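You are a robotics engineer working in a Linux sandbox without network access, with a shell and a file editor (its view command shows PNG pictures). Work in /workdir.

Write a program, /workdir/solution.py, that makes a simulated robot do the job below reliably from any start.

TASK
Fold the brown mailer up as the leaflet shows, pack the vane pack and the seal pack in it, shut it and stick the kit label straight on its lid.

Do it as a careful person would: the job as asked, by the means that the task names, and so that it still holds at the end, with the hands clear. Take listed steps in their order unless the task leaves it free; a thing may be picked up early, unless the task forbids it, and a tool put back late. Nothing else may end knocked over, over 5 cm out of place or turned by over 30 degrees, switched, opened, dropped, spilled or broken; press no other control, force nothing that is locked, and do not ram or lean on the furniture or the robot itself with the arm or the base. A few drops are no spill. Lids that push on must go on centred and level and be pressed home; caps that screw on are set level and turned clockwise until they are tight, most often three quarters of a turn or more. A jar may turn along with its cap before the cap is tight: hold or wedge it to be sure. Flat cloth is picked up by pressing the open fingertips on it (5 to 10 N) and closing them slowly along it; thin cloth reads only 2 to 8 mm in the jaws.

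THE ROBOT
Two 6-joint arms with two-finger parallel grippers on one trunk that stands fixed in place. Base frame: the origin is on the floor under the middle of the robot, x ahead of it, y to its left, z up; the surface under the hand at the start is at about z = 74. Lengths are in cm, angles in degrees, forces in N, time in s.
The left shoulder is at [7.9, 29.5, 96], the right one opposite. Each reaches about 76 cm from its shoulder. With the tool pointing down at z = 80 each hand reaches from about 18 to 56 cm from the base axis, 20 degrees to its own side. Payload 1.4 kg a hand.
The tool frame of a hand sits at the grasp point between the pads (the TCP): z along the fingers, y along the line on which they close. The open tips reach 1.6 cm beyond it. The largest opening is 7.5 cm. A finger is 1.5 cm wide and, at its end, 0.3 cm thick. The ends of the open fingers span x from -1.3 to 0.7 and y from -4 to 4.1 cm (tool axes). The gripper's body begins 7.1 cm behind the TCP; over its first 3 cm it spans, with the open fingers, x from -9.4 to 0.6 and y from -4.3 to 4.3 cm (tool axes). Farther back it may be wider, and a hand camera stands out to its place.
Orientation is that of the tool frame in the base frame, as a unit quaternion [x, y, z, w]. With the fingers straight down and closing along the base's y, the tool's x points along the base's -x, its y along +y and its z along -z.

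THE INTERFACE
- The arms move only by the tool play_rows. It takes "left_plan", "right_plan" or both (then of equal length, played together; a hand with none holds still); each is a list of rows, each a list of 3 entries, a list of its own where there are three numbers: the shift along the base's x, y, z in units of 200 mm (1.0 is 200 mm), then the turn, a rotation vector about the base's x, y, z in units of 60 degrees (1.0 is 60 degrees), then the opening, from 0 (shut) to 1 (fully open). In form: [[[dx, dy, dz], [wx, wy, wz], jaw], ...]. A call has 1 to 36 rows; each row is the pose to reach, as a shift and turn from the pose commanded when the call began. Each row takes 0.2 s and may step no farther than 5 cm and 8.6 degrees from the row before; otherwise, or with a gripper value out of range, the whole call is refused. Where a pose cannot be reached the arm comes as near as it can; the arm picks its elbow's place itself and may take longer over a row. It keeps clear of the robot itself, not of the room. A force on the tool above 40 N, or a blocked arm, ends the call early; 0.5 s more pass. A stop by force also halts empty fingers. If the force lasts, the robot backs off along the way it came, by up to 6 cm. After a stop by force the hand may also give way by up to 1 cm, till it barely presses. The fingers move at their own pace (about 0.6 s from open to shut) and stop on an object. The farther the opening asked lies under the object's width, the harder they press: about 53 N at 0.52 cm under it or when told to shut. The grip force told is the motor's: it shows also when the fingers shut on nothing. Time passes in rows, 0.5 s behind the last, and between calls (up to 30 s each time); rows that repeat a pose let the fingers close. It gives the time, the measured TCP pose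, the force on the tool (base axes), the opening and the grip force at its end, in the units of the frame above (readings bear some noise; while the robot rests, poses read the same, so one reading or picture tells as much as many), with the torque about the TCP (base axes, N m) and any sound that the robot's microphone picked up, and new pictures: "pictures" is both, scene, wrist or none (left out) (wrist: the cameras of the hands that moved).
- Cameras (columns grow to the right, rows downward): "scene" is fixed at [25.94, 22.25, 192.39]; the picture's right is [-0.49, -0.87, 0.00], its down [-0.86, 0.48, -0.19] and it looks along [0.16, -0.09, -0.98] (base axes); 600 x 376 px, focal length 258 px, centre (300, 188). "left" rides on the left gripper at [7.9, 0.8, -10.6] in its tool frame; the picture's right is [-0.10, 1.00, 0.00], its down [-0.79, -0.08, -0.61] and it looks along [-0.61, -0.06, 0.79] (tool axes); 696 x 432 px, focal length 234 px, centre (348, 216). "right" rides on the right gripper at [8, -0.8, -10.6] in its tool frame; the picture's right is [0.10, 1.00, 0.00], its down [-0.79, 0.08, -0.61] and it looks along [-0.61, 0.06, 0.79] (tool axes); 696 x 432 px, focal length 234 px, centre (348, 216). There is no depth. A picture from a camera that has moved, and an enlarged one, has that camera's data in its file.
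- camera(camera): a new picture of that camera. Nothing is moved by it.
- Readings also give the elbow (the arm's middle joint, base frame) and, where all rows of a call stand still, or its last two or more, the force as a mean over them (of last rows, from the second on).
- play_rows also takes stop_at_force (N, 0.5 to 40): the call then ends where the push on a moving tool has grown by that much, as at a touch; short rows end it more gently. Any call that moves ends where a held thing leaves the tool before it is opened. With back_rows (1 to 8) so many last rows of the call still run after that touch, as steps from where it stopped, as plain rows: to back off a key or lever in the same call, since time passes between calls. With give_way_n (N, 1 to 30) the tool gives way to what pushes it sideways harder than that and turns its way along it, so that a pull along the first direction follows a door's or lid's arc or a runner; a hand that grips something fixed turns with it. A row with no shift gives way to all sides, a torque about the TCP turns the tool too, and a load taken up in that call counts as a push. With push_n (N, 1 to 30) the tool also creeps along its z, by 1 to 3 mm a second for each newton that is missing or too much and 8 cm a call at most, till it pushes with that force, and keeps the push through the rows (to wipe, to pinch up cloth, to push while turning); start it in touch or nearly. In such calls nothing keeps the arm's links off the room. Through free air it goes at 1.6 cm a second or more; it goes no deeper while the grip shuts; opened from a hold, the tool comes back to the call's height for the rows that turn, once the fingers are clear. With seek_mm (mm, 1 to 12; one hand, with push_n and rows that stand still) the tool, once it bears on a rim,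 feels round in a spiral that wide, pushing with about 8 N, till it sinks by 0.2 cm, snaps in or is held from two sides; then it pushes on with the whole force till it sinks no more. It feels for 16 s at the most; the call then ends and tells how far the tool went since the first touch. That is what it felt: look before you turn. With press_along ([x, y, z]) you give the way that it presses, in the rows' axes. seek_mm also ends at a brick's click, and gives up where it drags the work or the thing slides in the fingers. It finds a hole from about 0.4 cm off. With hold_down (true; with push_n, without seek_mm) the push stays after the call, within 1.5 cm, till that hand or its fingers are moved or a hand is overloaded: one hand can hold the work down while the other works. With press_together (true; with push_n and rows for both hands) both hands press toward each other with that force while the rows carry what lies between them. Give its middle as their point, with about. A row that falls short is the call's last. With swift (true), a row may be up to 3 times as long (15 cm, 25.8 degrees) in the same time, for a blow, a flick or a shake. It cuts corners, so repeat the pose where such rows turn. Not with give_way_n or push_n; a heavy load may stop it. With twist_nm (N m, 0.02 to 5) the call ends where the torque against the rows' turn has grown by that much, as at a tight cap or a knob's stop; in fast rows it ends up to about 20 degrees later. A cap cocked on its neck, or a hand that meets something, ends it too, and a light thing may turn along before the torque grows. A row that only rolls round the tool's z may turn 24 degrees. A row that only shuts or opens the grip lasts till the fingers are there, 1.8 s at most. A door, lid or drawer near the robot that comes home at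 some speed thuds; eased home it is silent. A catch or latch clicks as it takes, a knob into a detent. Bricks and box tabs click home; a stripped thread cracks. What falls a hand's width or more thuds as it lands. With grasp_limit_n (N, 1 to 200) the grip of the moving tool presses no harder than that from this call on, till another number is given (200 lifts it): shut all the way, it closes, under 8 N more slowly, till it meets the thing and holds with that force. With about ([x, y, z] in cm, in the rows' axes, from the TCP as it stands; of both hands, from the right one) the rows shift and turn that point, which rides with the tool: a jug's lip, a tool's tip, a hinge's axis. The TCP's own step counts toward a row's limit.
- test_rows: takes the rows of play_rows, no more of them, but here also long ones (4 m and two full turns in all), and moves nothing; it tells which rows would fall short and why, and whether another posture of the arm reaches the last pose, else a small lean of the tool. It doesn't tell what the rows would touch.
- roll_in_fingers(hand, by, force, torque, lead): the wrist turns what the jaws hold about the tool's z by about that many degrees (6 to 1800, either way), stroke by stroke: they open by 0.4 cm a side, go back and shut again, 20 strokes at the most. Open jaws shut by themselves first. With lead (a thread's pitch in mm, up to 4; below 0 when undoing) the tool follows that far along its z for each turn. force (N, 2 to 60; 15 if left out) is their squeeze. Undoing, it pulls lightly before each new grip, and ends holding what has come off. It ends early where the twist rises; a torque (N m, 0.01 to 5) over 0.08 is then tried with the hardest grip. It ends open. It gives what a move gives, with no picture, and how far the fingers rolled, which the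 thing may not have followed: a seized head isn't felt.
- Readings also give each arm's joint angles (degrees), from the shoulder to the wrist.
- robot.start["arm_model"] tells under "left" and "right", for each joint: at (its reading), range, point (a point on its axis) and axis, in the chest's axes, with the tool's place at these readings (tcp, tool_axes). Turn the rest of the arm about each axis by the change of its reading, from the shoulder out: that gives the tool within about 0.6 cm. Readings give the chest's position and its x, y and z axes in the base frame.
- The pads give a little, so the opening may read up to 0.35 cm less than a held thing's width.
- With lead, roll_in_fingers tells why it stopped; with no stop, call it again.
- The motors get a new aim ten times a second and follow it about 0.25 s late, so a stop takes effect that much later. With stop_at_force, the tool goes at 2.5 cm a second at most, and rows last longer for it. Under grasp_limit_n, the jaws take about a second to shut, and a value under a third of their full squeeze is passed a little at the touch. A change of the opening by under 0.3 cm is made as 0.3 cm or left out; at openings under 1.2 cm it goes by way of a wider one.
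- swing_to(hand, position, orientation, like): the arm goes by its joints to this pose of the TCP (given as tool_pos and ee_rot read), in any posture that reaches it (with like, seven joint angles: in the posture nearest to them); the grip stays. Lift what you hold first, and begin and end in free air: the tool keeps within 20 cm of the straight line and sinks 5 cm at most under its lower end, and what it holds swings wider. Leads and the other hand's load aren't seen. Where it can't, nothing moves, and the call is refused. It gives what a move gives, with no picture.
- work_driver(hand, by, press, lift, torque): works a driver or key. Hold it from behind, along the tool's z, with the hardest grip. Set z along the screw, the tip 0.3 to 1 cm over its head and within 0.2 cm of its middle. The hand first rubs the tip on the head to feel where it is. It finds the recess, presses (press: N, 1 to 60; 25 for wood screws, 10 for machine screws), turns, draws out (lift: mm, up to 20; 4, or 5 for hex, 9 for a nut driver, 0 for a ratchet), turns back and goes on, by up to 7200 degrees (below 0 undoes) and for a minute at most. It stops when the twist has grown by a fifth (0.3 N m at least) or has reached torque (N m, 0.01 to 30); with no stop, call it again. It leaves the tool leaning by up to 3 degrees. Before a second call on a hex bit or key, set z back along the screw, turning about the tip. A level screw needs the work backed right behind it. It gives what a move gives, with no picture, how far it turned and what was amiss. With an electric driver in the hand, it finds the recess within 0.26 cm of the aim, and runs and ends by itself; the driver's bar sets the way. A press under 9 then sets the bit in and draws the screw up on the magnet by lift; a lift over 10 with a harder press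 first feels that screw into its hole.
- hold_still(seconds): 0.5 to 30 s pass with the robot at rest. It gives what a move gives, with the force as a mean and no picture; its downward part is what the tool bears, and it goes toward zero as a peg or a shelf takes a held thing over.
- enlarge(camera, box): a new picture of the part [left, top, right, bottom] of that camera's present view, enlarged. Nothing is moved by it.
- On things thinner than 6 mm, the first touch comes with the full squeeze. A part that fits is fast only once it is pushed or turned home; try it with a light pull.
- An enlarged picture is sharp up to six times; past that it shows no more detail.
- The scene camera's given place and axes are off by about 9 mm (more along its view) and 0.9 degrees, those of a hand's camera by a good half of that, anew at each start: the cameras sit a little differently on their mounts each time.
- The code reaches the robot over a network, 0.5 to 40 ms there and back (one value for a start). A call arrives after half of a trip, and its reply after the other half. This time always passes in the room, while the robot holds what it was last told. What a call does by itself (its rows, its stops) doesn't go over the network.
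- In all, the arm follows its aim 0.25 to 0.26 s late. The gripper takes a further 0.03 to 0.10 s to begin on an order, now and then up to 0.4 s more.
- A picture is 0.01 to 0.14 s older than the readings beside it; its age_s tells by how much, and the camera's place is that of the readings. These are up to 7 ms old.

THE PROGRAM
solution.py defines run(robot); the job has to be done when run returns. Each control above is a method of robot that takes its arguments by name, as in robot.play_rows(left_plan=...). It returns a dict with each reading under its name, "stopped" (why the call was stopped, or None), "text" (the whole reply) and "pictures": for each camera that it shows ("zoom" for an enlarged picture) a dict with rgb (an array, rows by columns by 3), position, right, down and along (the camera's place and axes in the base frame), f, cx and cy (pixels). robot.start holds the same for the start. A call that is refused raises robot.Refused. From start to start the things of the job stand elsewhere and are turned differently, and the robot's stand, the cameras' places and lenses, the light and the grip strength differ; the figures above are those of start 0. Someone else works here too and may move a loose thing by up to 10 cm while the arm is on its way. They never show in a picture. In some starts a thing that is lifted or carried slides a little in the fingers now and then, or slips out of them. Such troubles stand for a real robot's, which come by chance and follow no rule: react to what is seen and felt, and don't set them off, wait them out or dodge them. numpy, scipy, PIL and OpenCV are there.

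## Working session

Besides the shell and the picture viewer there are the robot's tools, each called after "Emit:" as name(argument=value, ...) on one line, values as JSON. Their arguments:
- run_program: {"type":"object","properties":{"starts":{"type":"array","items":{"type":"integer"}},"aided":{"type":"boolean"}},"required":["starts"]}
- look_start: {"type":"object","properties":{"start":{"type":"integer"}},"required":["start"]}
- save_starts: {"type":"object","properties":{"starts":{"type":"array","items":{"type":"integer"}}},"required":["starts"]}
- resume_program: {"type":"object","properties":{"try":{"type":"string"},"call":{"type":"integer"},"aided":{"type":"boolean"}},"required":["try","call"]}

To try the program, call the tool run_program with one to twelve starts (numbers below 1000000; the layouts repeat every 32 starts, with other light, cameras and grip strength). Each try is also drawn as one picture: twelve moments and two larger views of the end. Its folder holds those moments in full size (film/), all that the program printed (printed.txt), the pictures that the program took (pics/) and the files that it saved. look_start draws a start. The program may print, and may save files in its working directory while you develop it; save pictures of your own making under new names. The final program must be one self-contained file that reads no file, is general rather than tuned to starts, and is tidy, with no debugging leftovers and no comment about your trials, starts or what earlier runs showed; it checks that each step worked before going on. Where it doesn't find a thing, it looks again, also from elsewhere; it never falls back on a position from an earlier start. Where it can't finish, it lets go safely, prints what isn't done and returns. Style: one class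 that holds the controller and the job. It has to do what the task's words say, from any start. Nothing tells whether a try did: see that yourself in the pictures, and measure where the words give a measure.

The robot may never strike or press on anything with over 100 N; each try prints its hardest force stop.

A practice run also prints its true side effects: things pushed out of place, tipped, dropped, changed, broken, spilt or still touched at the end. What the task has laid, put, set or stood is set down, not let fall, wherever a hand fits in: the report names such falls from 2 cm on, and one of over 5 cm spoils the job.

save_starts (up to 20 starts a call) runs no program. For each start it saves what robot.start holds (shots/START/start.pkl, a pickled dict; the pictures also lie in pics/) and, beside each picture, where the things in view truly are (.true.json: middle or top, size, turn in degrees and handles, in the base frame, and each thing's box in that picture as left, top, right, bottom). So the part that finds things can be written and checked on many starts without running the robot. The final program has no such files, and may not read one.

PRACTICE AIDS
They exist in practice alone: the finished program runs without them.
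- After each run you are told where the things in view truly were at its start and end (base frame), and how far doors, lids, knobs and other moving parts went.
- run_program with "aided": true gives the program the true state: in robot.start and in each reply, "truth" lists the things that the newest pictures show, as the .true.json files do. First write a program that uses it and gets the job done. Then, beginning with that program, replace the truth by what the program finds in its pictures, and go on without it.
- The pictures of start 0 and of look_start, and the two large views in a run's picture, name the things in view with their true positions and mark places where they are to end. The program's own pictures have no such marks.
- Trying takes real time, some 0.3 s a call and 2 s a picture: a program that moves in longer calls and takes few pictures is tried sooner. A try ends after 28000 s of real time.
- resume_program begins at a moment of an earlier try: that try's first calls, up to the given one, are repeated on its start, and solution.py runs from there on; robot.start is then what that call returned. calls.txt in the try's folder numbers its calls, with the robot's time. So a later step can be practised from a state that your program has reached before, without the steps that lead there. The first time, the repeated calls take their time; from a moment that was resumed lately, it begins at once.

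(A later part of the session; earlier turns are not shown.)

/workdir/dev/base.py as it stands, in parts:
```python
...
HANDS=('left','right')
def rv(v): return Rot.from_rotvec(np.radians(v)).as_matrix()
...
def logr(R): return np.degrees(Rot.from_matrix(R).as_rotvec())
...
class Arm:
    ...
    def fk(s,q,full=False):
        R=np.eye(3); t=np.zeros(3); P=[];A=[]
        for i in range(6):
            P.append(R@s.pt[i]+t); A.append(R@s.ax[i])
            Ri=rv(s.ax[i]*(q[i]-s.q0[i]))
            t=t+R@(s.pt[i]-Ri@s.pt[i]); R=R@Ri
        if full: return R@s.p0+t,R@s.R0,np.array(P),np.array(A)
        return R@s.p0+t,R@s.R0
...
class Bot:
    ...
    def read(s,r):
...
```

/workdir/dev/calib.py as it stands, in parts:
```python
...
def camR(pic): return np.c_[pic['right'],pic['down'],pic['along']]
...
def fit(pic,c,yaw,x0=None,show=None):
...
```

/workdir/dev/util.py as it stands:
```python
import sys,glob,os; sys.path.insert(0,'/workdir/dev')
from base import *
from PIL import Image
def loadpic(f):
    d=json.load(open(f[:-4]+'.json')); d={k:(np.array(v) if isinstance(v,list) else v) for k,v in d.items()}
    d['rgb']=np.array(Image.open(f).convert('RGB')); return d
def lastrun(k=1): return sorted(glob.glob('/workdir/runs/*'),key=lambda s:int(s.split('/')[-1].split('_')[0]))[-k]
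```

```bash
cd /workdir; cat > dev/calib2.py <<'EOF'
import sys; sys.path.insert(0,'/workdir/dev')
from calib import *
D='runs/018_start5'; log=pickle.load(open(D+'/log.pkl','rb'))
st=log[0]; c=np.array([38.92,-1.38,74]); yaw=-92.6
for h in HANDS:
    arm=Arm(st['arm_model'][h],np.array(st['chest position'])); data=[]
    for f in sorted(glob.glob(D+f'/pics/*_{h}.png')):
        pic=loadpic(f); L=[l for l in log if h in l['cams'] and np.allclose(l['cams'][h]['position'],pic['position'],atol=.02)][0]
        (C,R),n,med,frac=fit(pic,c,yaw)
        if n<60: continue
        p=np.array(L[h+'_tool_pos']); Rt=Rot.from_quat(L[h+'_ee_rot']).as_matrix(); q=np.array(L[h+'_joint angles'])[[0,1,3,4,5,6]]
        dR=R@camR(pic).T; pt=C+dR@(p-pic['position'])
        pp,RR,P,A=arm.fk(q,True)
        J=np.r_[np.cross(A,pp-P).T*np.pi/180,A.T]
        M=np.zeros((6,6)); M[:3,:3]=Rt; M[3:,3:]=Rt
        com=pp-RR[:,2]*13
        tau=np.cross(A,com-P)@[0,0,-1]/30
        data.append((os.path.basename(f)[:3],np.r_[pt-p,logr(dR)],J,M,tau,p,np.linalg.norm(pp-p)))
    for name,mk in (('off+mount',lambda J,M,t:np.c_[J,M]),('off+mount+sag',lambda J,M,t:np.c_[J,M,(J*t)[:,1:5]])):
        Wt=np.array([1,1,1,.3,.3,.3])/.05
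        Am=np.vstack([mk(*d[2:5])*Wt[:,None] for d in data]); y=np.concatenate([d[1]*Wt for d in data])
        pri=np.r_[[1/2]*6,[1/.4]*3,[1/.5]*3,[1/1]*4][:Am.shape[1]]
        x=np.linalg.lstsq(np.vstack([Am,np.diag(pri)]),np.r_[y,pri*0],rcond=None)[0]
        r=((Am@x-y).reshape(-1,6))/Wt
        print(h,name,x,'rms',r.std(0))
    for d,rr in zip(data,r): print('  ',d[0],d[5].round(),rr,round(d[6],2))
EOF
python dev/calib2.py
```

```text
left off+mount [-1.57  2.23 -4.58  7.5  -0.47 -1.93 -0.72 -0.12  1.09 -0.77  0.27  0.12] rms [0.45 0.56 0.33 0.42 0.46 0.15]
left off+mount+sag [-1.53  2.56 -5.61  7.09 -0.35 -1.86 -0.71 -0.14  1.01 -0.65  0.35  0.12 -0.3   2.05 -1.04  0.17] rms [0.47 0.55 0.28 0.4  0.55 0.14]
   000 [ 25.  48. 101.] [-1.37  0.78  0.55  0.66  0.8   0.07] 0.04
   001 [40. 27. 78.] [-0.11  0.59 -0.11  0.1   0.22 -0.  ] 0.05
   003 [40. 27. 75.] [ 0.07  0.7  -0.51  0.08 -0.01  0.01] 0.04
   011 [40. 27. 78.] [-0.41 -0.01 -0.13  0.32 -0.22 -0.01] 0.08
   014 [40. 27. 75.] [-0.31 -0.05 -0.56  0.14 -0.33  0.16] 0.04
   021 [40. 28. 78.] [-0.13  0.87  0.02  0.23 -0.78  0.42] 0.02
   024 [40. 28. 75.] [ 0.02  0.73 -0.41  0.42 -1.05  0.03] 0.05
   065 [38.  5. 88.] [-0.34  0.1   0.06 -0.36  0.7   0.13] 0.03
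   066 [38.  5. 81.] [-0.11 -0.16 -0.06 -0.49  0.33  0.27] 0.04
   067 [38.  5. 80.] [-0.61 -0.78  0.05 -0.43  0.1  -0.04] 0.06
   069 [38.  5. 80.] [-1.17 -0.83  0.01 -0.34 -0.02 -0.09] 0.02
   072 [38.  5. 80.] [ 0.47 -0.39  0.11 -0.59 -0.85  0.25] 0.03
   073 [48.  5. 80.] [ 0.14 -0.06  0.22  0.28  0.01  0.32] 0.02
   074 [30. 15. 80.] [ 0.16 -0.54  0.13 -0.46  0.16  0.07] 0.02
   076 [34. -5. 80.] [-0.38 -0.35  0.1  -0.59  0.76  0.11] 0.05
right off+mount [ 0.77 -0.96  2.45 -3.72  0.72 -0.35  0.76 -0.09 -1.1  -0.14 -0.44 -0.01] rms [0.15 0.14 0.11 0.28 0.25 0.19]
right off+mount+sag [ 0.79 -2.05  2.41 -3.76  0.85 -0.29  0.77 -0.06 -1.   -0.28 -0.23 -0.02  0.68  0.47  0.68  0.56] rms [0.12 0.15 0.1  0.24 0.2  0.17]
   000 [ 31. -13.  96.] [ 0.27 -0.13 -0.28  0.07 -0.08  0.07] 0.03
   033 [ 36. -30.  78.] [ 0.    0.14  0.06 -0.3  -0.11 -0.1 ] 0.03
   035 [ 36. -30.  76.] [-0.01  0.18  0.09 -0.3  -0.03 -0.02] 0.06
   043 [ 36. -30.  78.] [ 0.1   0.12  0.03 -0.03  0.09  0.21] 0.05
   046 [ 36. -30.  75.] [ 0.12 -0.04  0.06  0.07  0.18 -0.12] 0.07
   053 [ 36. -31.  78.] [-0.02  0.19  0.06 -0.26  0.56 -0.28] 0.01
   056 [ 36. -31.  76.] [ 0.07  0.37  0.03 -0.41  0.38  0.19] 0.07
   078 [38. -5. 88.] [ 0.12  0.04 -0.05  0.03  0.03  0.1 ] 0.05
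   080 [38. -5. 80.] [ 0.07 -0.    0.01  0.1  -0.01  0.13] 0.02
   081 [38. -5. 80.] [ 0.19 -0.11  0.1   0.51  0.19  0.22] 0.04
   082 [38. -5. 80.] [ 0.26 -0.2   0.08  0.42  0.34  0.28] 0.05
   083 [38. -5. 80.] [ 0.04 -0.04  0.    0.    0.04 -0.15] 0.04
   085 [38. -5. 80.] [-0.17 -0.14 -0.01  0.01  0.36 -0.26] 0.06
   086 [48. -5. 80.] [-0.09  0.11 -0.19  0.09 -0.08 -0.01] 0.04
   087 [ 30. -15.  80.] [-0.04 -0.16  0.03  0.16 -0.09  0.17] 0.04
   088 [34.  5. 80.] [-0.01 -0.05  0.13  0.03  0.27  0.2 ] 0.07
```

```bash
cd /workdir; python - <<'EOF'
s=open('dev/calib2.py').read()
i=s.index("    for name,mk in")
s=s[:i].replace("p,np.linalg.norm(pp-p)))","p,q,Rt))")+"""    pickle.dump((arm,data),open(f'/tmp/cal_{h}.pkl','wb'))
"""
open('dev/calib2.py','w').write(s)
EOF
python dev/calib2.py; cat > dev/calib3.py <<'EOF'
import sys; sys.path.insert(0,'/workdir/dev')
from calib import *
for h in HANDS:
    arm,data=pickle.load(open(f'/tmp/cal_{h}.pkl','rb'))
    def res(x):
        out=[]
        for name,y,J,M,tau,p,q,Rt in data:
            d=x[:6].copy(); d[1:5]+=x[12:16]*tau[1:5]
            p0,R0=arm.fk(q); p1,R1=arm.fk(q+d)
            dR=R1@R0.T; Rtrue=dR@Rt
            pm=p1-p0+Rtrue@x[6:9]; Rm=Rtrue@rv(x[9:12])@Rt.T
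            out.append(np.r_[pm-y[:3],logr(Rm@rv(y[3:]).T)])
        return np.array(out)
    for sag in (1e-3,3):
        r=least_squares(lambda x:np.r_[(res(x)*[20,20,20,6,6,6]).ravel(),x/np.r_[[10]*6,[.5]*3,[.6]*3,[sag]*4]],np.zeros(16))
        print(h,r.x,res(r.x).std(0))
    for d,rr in zip(data,res(r.x)): print('  ',d[0],d[5].round(),d[6].round(),rr)
EOF
python dev/calib3.py
```

```text
left [-1.55  2.44 -4.89  7.55 -0.32 -2.02 -0.73 -0.13  1.1  -0.77  0.32 -0.01  0.    0.    0.   -0.  ] [0.46 0.56 0.33 0.44 0.46 0.15]
left [-1.51  3.   -6.01  6.99 -0.2  -1.94 -0.71 -0.16  0.99 -0.64  0.39  0.   -0.47  2.25 -1.97  0.43] [0.48 0.55 0.28 0.4  0.55 0.15]
   000 [ 25.  48. 101.] [-38.   5.  94.  81.  91. -38.] [-1.36  0.76  0.58  0.61  0.85  0.02]
   001 [40. 27. 78.] [  4.  38. 102.  40.  90.   4.] [-0.12  0.58 -0.12  0.11  0.25 -0.01]
   003 [40. 27. 75.] [  4.  42. 103.  35.  90.   4.] [ 0.06  0.69 -0.52  0.08  0.01 -0.  ]
   011 [40. 27. 78.] [ 11.  34. 109.  37.  90. -58.] [-0.41 -0.01 -0.1   0.32 -0.27 -0.03]
   014 [40. 27. 75.] [ 11.  38. 110.  32.  90. -58.] [-0.31 -0.05 -0.53  0.14 -0.38  0.15]
   021 [40. 28. 78.] [ -9.  43. 100.  42.  60. -11.] [-0.12  0.89  0.    0.27 -0.72  0.38]
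   024 [40. 28. 75.] [-10.  47. 100.  38.  59. -10.] [ 0.02  0.75 -0.43  0.45 -1.   -0.01]
   065 [38.  5. 88.] [34. 40. 73. 67. 90. 34.] [-0.36  0.09  0.06 -0.36  0.69  0.18]
   066 [38.  5. 81.] [34. 46. 81. 53. 90. 34.] [-0.13 -0.17 -0.06 -0.49  0.31  0.31]
   067 [38.  5. 80.] [ 40.  48.  79.  53.  90. -20.] [-0.66 -0.78  0.05 -0.43  0.11 -0.03]
   069 [38.  5. 80.] [ 44.  41.  91.  49.  90. -75.] [-1.19 -0.82  0.06 -0.4  -0.08 -0.08]
   072 [38.  5. 80.] [ 23.  37. 106.  21.  58.  27.] [ 0.52 -0.38  0.06 -0.58 -0.91  0.26]
   073 [48.  5. 80.] [ 33.  45.  84.  29. 103.  30.] [ 0.14 -0.08  0.21  0.2  -0.12  0.34]
   074 [30. 15. 80.] [ 28.  24. 119.  36.  90.  28.] [ 0.18 -0.54  0.13 -0.43  0.19  0.1 ]
   076 [34. -5. 80.] [47. 53. 67. 59. 90. 47.] [-0.4  -0.34  0.1  -0.62  0.72  0.17]
right [ 0.76 -0.88  2.38 -3.75  0.75 -0.38  0.75 -0.07 -1.12 -0.14 -0.41 -0.    0.    0.    0.   -0.  ] [0.14 0.14 0.11 0.28 0.25 0.2 ]
right [ 0.77 -2.09  2.42 -3.7   0.85 -0.33  0.8  -0.04 -0.99 -0.28 -0.13 -0.    0.74  0.24  1.19  1.29] [0.11 0.15 0.1  0.25 0.19 0.17]
   000 [ 31. -13.  96.] [31. 15. 93. 72. 90. 30.] [ 0.27 -0.13 -0.27  0.09 -0.11  0.06]
   033 [ 36. -30.  78.] [ -0.  31. 114.  34.  90.   0.] [-0.01  0.14  0.05 -0.29 -0.1  -0.11]
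   035 [ 36. -30.  76.] [  0.  34. 115.  30.  90.   0.] [-0.03  0.19  0.07 -0.29 -0.01 -0.03]
   043 [ 36. -30.  78.] [  8.  27. 122.  31.  90. -62.] [ 0.09  0.13  0.05 -0.02  0.08  0.21]
   046 [ 36. -30.  75.] [  8.  31. 123.  26.  91. -62.] [ 0.1  -0.03  0.08  0.09  0.18 -0.12]
   053 [ 36. -31.  78.] [-15.  38. 109.  41.  61. -17.] [-0.01  0.18  0.06 -0.29  0.53 -0.25]
   056 [ 36. -31.  76.] [-15.  42. 108.  39.  60. -16.] [ 0.08  0.36  0.02 -0.45  0.36  0.22]
   078 [38. -5. 88.] [34. 40. 73. 67. 90. 34.] [ 0.12  0.04 -0.05  0.05  0.01  0.1 ]
   080 [38. -5. 80.] [34. 46. 81. 53. 90. 34.] [ 0.06 -0.    0.    0.11 -0.01  0.12]
   081 [38. -5. 80.] [ 40.  48.  79.  53.  90. -20.] [ 0.19 -0.11  0.1   0.51  0.2   0.23]
   082 [38. -5. 80.] [ 44.  41.  91.  48.  90. -76.] [ 0.26 -0.2   0.11  0.45  0.32  0.29]
   083 [38. -5. 80.] [32. 42. 90. 48. 90. 72.] [ 0.04 -0.04  0.01  0.03  0.01 -0.16]
   085 [38. -5. 80.] [ 23.  37. 106.  22.  58.  28.] [-0.16 -0.15 -0.02 -0.02  0.35 -0.24]
   086 [48. -5. 80.] [ 32.  45.  84.  29. 103.  30.] [-0.09  0.11 -0.21  0.09 -0.03 -0.03]
   087 [ 30. -15.  80.] [ 28.  24. 119.  37.  90.  28.] [-0.05 -0.15  0.02  0.17 -0.09  0.16]
   088 [34.  5. 80.] [47. 54. 66. 60. 90. 47.] [-0.02 -0.05  0.12  0.04  0.26  0.2 ]
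```

```bash
cd /workdir; python - <<'EOF'
s=open('dev/calib3.py').read()
s=s.replace("pm=p1-p0+Rtrue@x[6:9];","pm=p1-p0+Rtrue@x[6:9]+x[16:19];").replace("[sag]*4]],np.zeros(16))","[sag]*4,[3]*3]],np.zeros(19))").replace("for sag in (1e-3,3):","for sag in (3,1e-3):").replace("[10]*6","[3]*6")
open('dev/calib3.py','w').write(s)
EOF
python dev/calib3.py
```

```text
left [-0.07 -0.14  0.17  3.9   0.04 -0.56 -0.08  0.06  0.58 -0.37  0.14  0.01  0.22  1.78  0.08  2.35  2.49 -0.04  0.28] [0.07 0.09 0.13 0.28 0.27 0.13]
left [ 0.    0.06  0.84  4.7  -0.13 -0.54 -0.17  0.05  0.46 -0.58 -0.25  0.01  0.    0.    0.   -0.    2.53  0.07 -0.08] [0.09 0.11 0.16 0.3  0.21 0.15]
   000 [ 25.  48. 101.] [-38.   5.  94.  81.  91. -38.] [ 0.23 -0.17  0.04  0.63  0.44 -0.09]
   001 [40. 27. 78.] [  4.  38. 102.  40.  90.   4.] [-0.1   0.04  0.    0.27  0.23 -0.14]
   003 [40. 27. 75.] [  4.  42. 103.  35.  90.   4.] [-0.03  0.15 -0.3   0.24  0.09 -0.13]
   011 [40. 27. 78.] [ 11.  34. 109.  37.  90. -58.] [-0.01  0.13  0.01  0.07  0.2  -0.11]
   014 [40. 27. 75.] [ 11.  38. 110.  32.  90. -58.] [-0.02  0.12 -0.33 -0.1   0.18  0.05]
   021 [40. 28. 78.] [ -9.  43. 100.  42.  60. -11.] [-0.13  0.13  0.08  0.25  0.15  0.38]
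   024 [40. 28. 75.] [-10.  47. 100.  38.  59. -10.] [-0.07 -0.05 -0.25  0.4   0.02 -0.03]
   065 [38.  5. 88.] [34. 40. 73. 67. 90. 34.] [ 0.09  0.09  0.03 -0.1   0.29  0.02]
   066 [38.  5. 81.] [34. 46. 81. 53. 90. 34.] [ 0.07 -0.01  0.03 -0.14  0.02  0.15]
   067 [38.  5. 80.] [ 40.  48.  79.  53.  90. -20.] [ 0.01 -0.11  0.15 -0.52  0.11 -0.14]
   069 [38.  5. 80.] [ 44.  41.  91.  49.  90. -75.] [-0.05 -0.04  0.14 -0.33  0.51 -0.16]
   072 [38.  5. 80.] [ 23.  37. 106.  21.  58.  27.] [ 0.06 -0.01  0.03 -0.27 -0.05  0.26]
   073 [48.  5. 80.] [ 33.  45.  84.  29. 103.  30.] [ 0.11 -0.21  0.05 -0.03 -0.36  0.08]
   074 [30. 15. 80.] [ 28.  24. 119.  36.  90.  28.] [-0.1  -0.01  0.1  -0.09  0.02 -0.06]
   076 [34. -5. 80.] [47. 53. 67. 59. 90. 47.] [-0.07 -0.05  0.23 -0.24  0.33  0.  ]
right [ 0.11 -1.47  0.32 -2.46  0.84 -0.92  0.65  0.04 -0.74 -0.31 -0.1  -0.05  0.79  0.43  0.62  0.61 -0.85  0.09 -0.08] [0.04 0.06 0.06 0.24 0.12 0.18]
right [ 0.31 -0.02  0.47 -2.8   0.7  -0.76  0.63  0.03 -0.78 -0.13 -0.31 -0.04  0.    0.    0.   -0.   -0.8  -0.09  0.17] [0.07 0.07 0.08 0.27 0.18 0.2 ]
   000 [ 31. -13.  96.] [31. 15. 93. 72. 90. 30.] [ 0.19 -0.05 -0.1  -0.02  0.08  0.08]
   033 [ 36. -30.  78.] [ -0.  31. 114.  34.  90.   0.] [-0.03 -0.11 -0.05 -0.31  0.11 -0.1 ]
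   035 [ 36. -30.  76.] [  0.  34. 115.  30.  90.   0.] [-0.06 -0.06 -0.08 -0.31  0.21 -0.02]
   043 [ 36. -30.  78.] [  8.  27. 122.  31.  90. -62.] [-0.01  0.05 -0.04  0.02  0.17  0.23]
   046 [ 36. -30.  75.] [  8.  31. 123.  26.  91. -62.] [-0.01 -0.11 -0.08  0.12  0.28 -0.1 ]
   053 [ 36. -31.  78.] [-15.  38. 109.  41.  61. -17.] [-0.1  -0.1  -0.02 -0.16  0.53 -0.4 ]
   056 [ 36. -31.  76.] [-15.  42. 108.  39.  60. -16.] [-0.04  0.08 -0.1  -0.32  0.36  0.06]
   078 [38. -5. 88.] [34. 40. 73. 67. 90. 34.] [0.03 0.06 0.04 0.07 0.01 0.11]
   080 [38. -5. 80.] [34. 46. 81. 53. 90. 34.] [ 0.02  0.05  0.02  0.13 -0.01  0.14]
   081 [38. -5. 80.] [ 40.  48.  79.  53.  90. -20.] [0.01 0.05 0.09 0.59 0.09 0.25]
   082 [38. -5. 80.] [ 44.  41.  91.  48.  90. -76.] [0.   0.02 0.12 0.67 0.21 0.31]
   083 [38. -5. 80.] [32. 42. 90. 48. 90. 72.] [ 0.08 -0.04  0.04  0.08  0.11 -0.14]
   085 [38. -5. 80.] [ 23.  37. 106.  22.  58.  28.] [-0.01 -0.01  0.01  0.05  0.12 -0.33]
   086 [48. -5. 80.] [ 32.  45.  84.  29. 103.  30.] [ 0.07  0.13 -0.02  0.03 -0.32 -0.06]
   087 [ 30. -15.  80.] [ 28.  24. 119.  37.  90.  28.] [-0.03 -0.04 -0.01  0.02  0.19  0.18]
   088 [34.  5. 80.] [47. 54. 66. 60. 90. 47.] [-0.11  0.07  0.19  0.14  0.23  0.21]
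```

```bash
cd /workdir; python - <<'EOF'
import pickle,numpy as np
np.set_printoptions(precision=3,suppress=True,linewidth=200)
for s in (5,9):
    st=pickle.load(open(f'shots/{s}/start.pkl','rb'))
    print(st.keys() if s==5 else '',st['chest position'],st['chest axes'])
    for h in ('left','right'):
        m=st['arm_model'][h]
        for k in m: print(h,k,np.array(m[k]).tolist())
        if s==9: break
print({k:(v if k!='rgb' else v.shape) for k,v in st['pictures']['left'].items()})
EOF
head -12 runs/024_start5/calls.txt | cut -c1-150
```

```text
dict_keys(['stopped', 'text', 'clock', 'left_tool_pos', 'left_ee_rot', 'left_contact_force', 'left_ft_torque', 'left_grip_width', 'left_grasp_force', 'left_joint angles', 'left_elbow', 'right_tool_pos', 'right_ee_rot', 'right_contact_force', 'right_ft_torque', 'right_grip_width', 'right_grasp_force', 'right_joint angles', 'right_elbow', 'chest position', 'chest axes', 'pictures', 'arm_model']) [0.01, -0.01, 96.0] [[1.0, -0.0002, 0.0], [0.0002, 1.0, 0.0], [0.0, 0.0, 1.0]]
left at [-37.6, 4.57, 0.0, 93.65, 80.68, 90.88, -37.67]
left range [[-148.0, 173.0], [-88.0, 118.0], [0.0, 0.0], [2.0, 175.0], [-88.0, 88.0], [2.0, 178.0], [-118.0, 118.0]]
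left point [[6.0, 30.0, -4.09], [7.59, 31.22, 0.0], [7.59, 31.22, 0.0], [9.25, 32.5, 26.32], [29.14, 47.82, 28.75], [32.38, 50.32, 21.43], [29.27, 47.99, 17.83]]
left axis [[0.0, 0.0, -1.0], [-0.6102, 0.7923, 0.0], [0.0, 0.0, 0.0], [-0.6102, 0.7923, 0.0], [-0.6102, 0.7923, 0.0], [0.7921, 0.61, 0.0192], [-0.0059, -0.0239, 0.9997]]
left slides [False, False, False, False, False, False, False]
left tcp [24.95, 48.31, 4.7]
left tool_axes [[-1.0, 0.0011, -0.0058], [0.001, 0.9997, 0.0239], [0.0059, 0.0239, -0.9997]]
right at [30.7, 15.21, 0.0, 92.82, 71.92, 89.96, 30.54]
right range [[-148.0, 173.0], [-88.0, 118.0], [0.0, 0.0], [2.0, 175.0], [-88.0, 88.0], [2.0, 178.0], [-118.0, 118.0]]
right point [[6.0, -30.0, -4.09], [7.72, -28.98, 0.0], [7.72, -28.98, 0.0], [13.67, -25.44, 25.48], [35.3, -12.6, 23.6], [38.7, -10.58, 16.2], [35.31, -12.59, 12.67]]
right axis [[0.0, 0.0, 1.0], [-0.5106, 0.8598, 0.0], [0.0, 0.0, 0.0], [-0.5106, 0.8598, 0.0], [-0.5106, 0.8598, 0.0], [-0.8598, -0.5106, -0.0009], [0.0005, 0.001, -1.0]]
right slides [False, False, False, False, False, False, False]
right tcp [30.92, -12.59, -0.43]
right tool_axes [[-1.0, -0.0029, -0.0005], [-0.0029, 1.0, 0.001], [0.0005, 0.001, -1.0]]
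 [0.03, 0.01, 95.99] [[1.0, -0.0002, 0.0], [0.0002, 1.0, 0.0], [0.0, 0.0, 1.0]]
left at [-52.37, 22.84, 0.0, 82.36, 74.21, 90.93, -52.3]
left range [[-148.0, 173.0], [-88.0, 118.0], [0.0, 0.0], [2.0, 175.0], [-88.0, 88.0], [2.0, 178.0], [-118.0, 118.0]]
left point [[6.0, 30.0, -4.09], [7.22, 31.58, 0.0], [7.22, 31.58, 0.0], [13.48, 39.7, 24.33], [28.88, 59.67, 23.69], [31.33, 62.86, 16.34], [28.9, 59.79, 12.77]]
left axis [[0.0, 0.0, -1.0], [-0.7919, 0.6106, 0.0], [0.0, 0.0, 0.0], [-0.7919, 0.6106, 0.0], [-0.7919, 0.6106, 0.0], [0.6106, 0.7919, 0.0103], [0.0066, -0.0181, 0.9998]]
left slides [False, False, False, False, False, False, False]
left tcp [24.41, 60.03, -0.3]
left tool_axes [[-1.0, -0.0014, 0.0066], [-0.0013, 0.9998, 0.0181], [-0.0066, 0.0181, -0.9998]]
{'position': array([ 16.55,  60.62, 106.36]), 'right': array([0.096, 0.995, 0.017]), 'down': array([ 0.791, -0.086,  0.606]), 'along': array([ 0.604, -0.045, -0.795]), 'f': 234.3, 'cx': 348.0, 'cy': 216.0, 'age_s': 0.019, 'rgb': (432, 696, 3)}
1 3.4 s play_rows
2 4.7 s play_rows
3 8.4 s play_rows
4 10.1 s play_rows
5 11.9 s play_rows
6 14.2 s play_rows
7 14.2 s camera
8 15.9 s play_rows
9 16.0 s camera
10 16.9 s play_rows
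11 16.9 s camera
12 18.3 s play_rows
```

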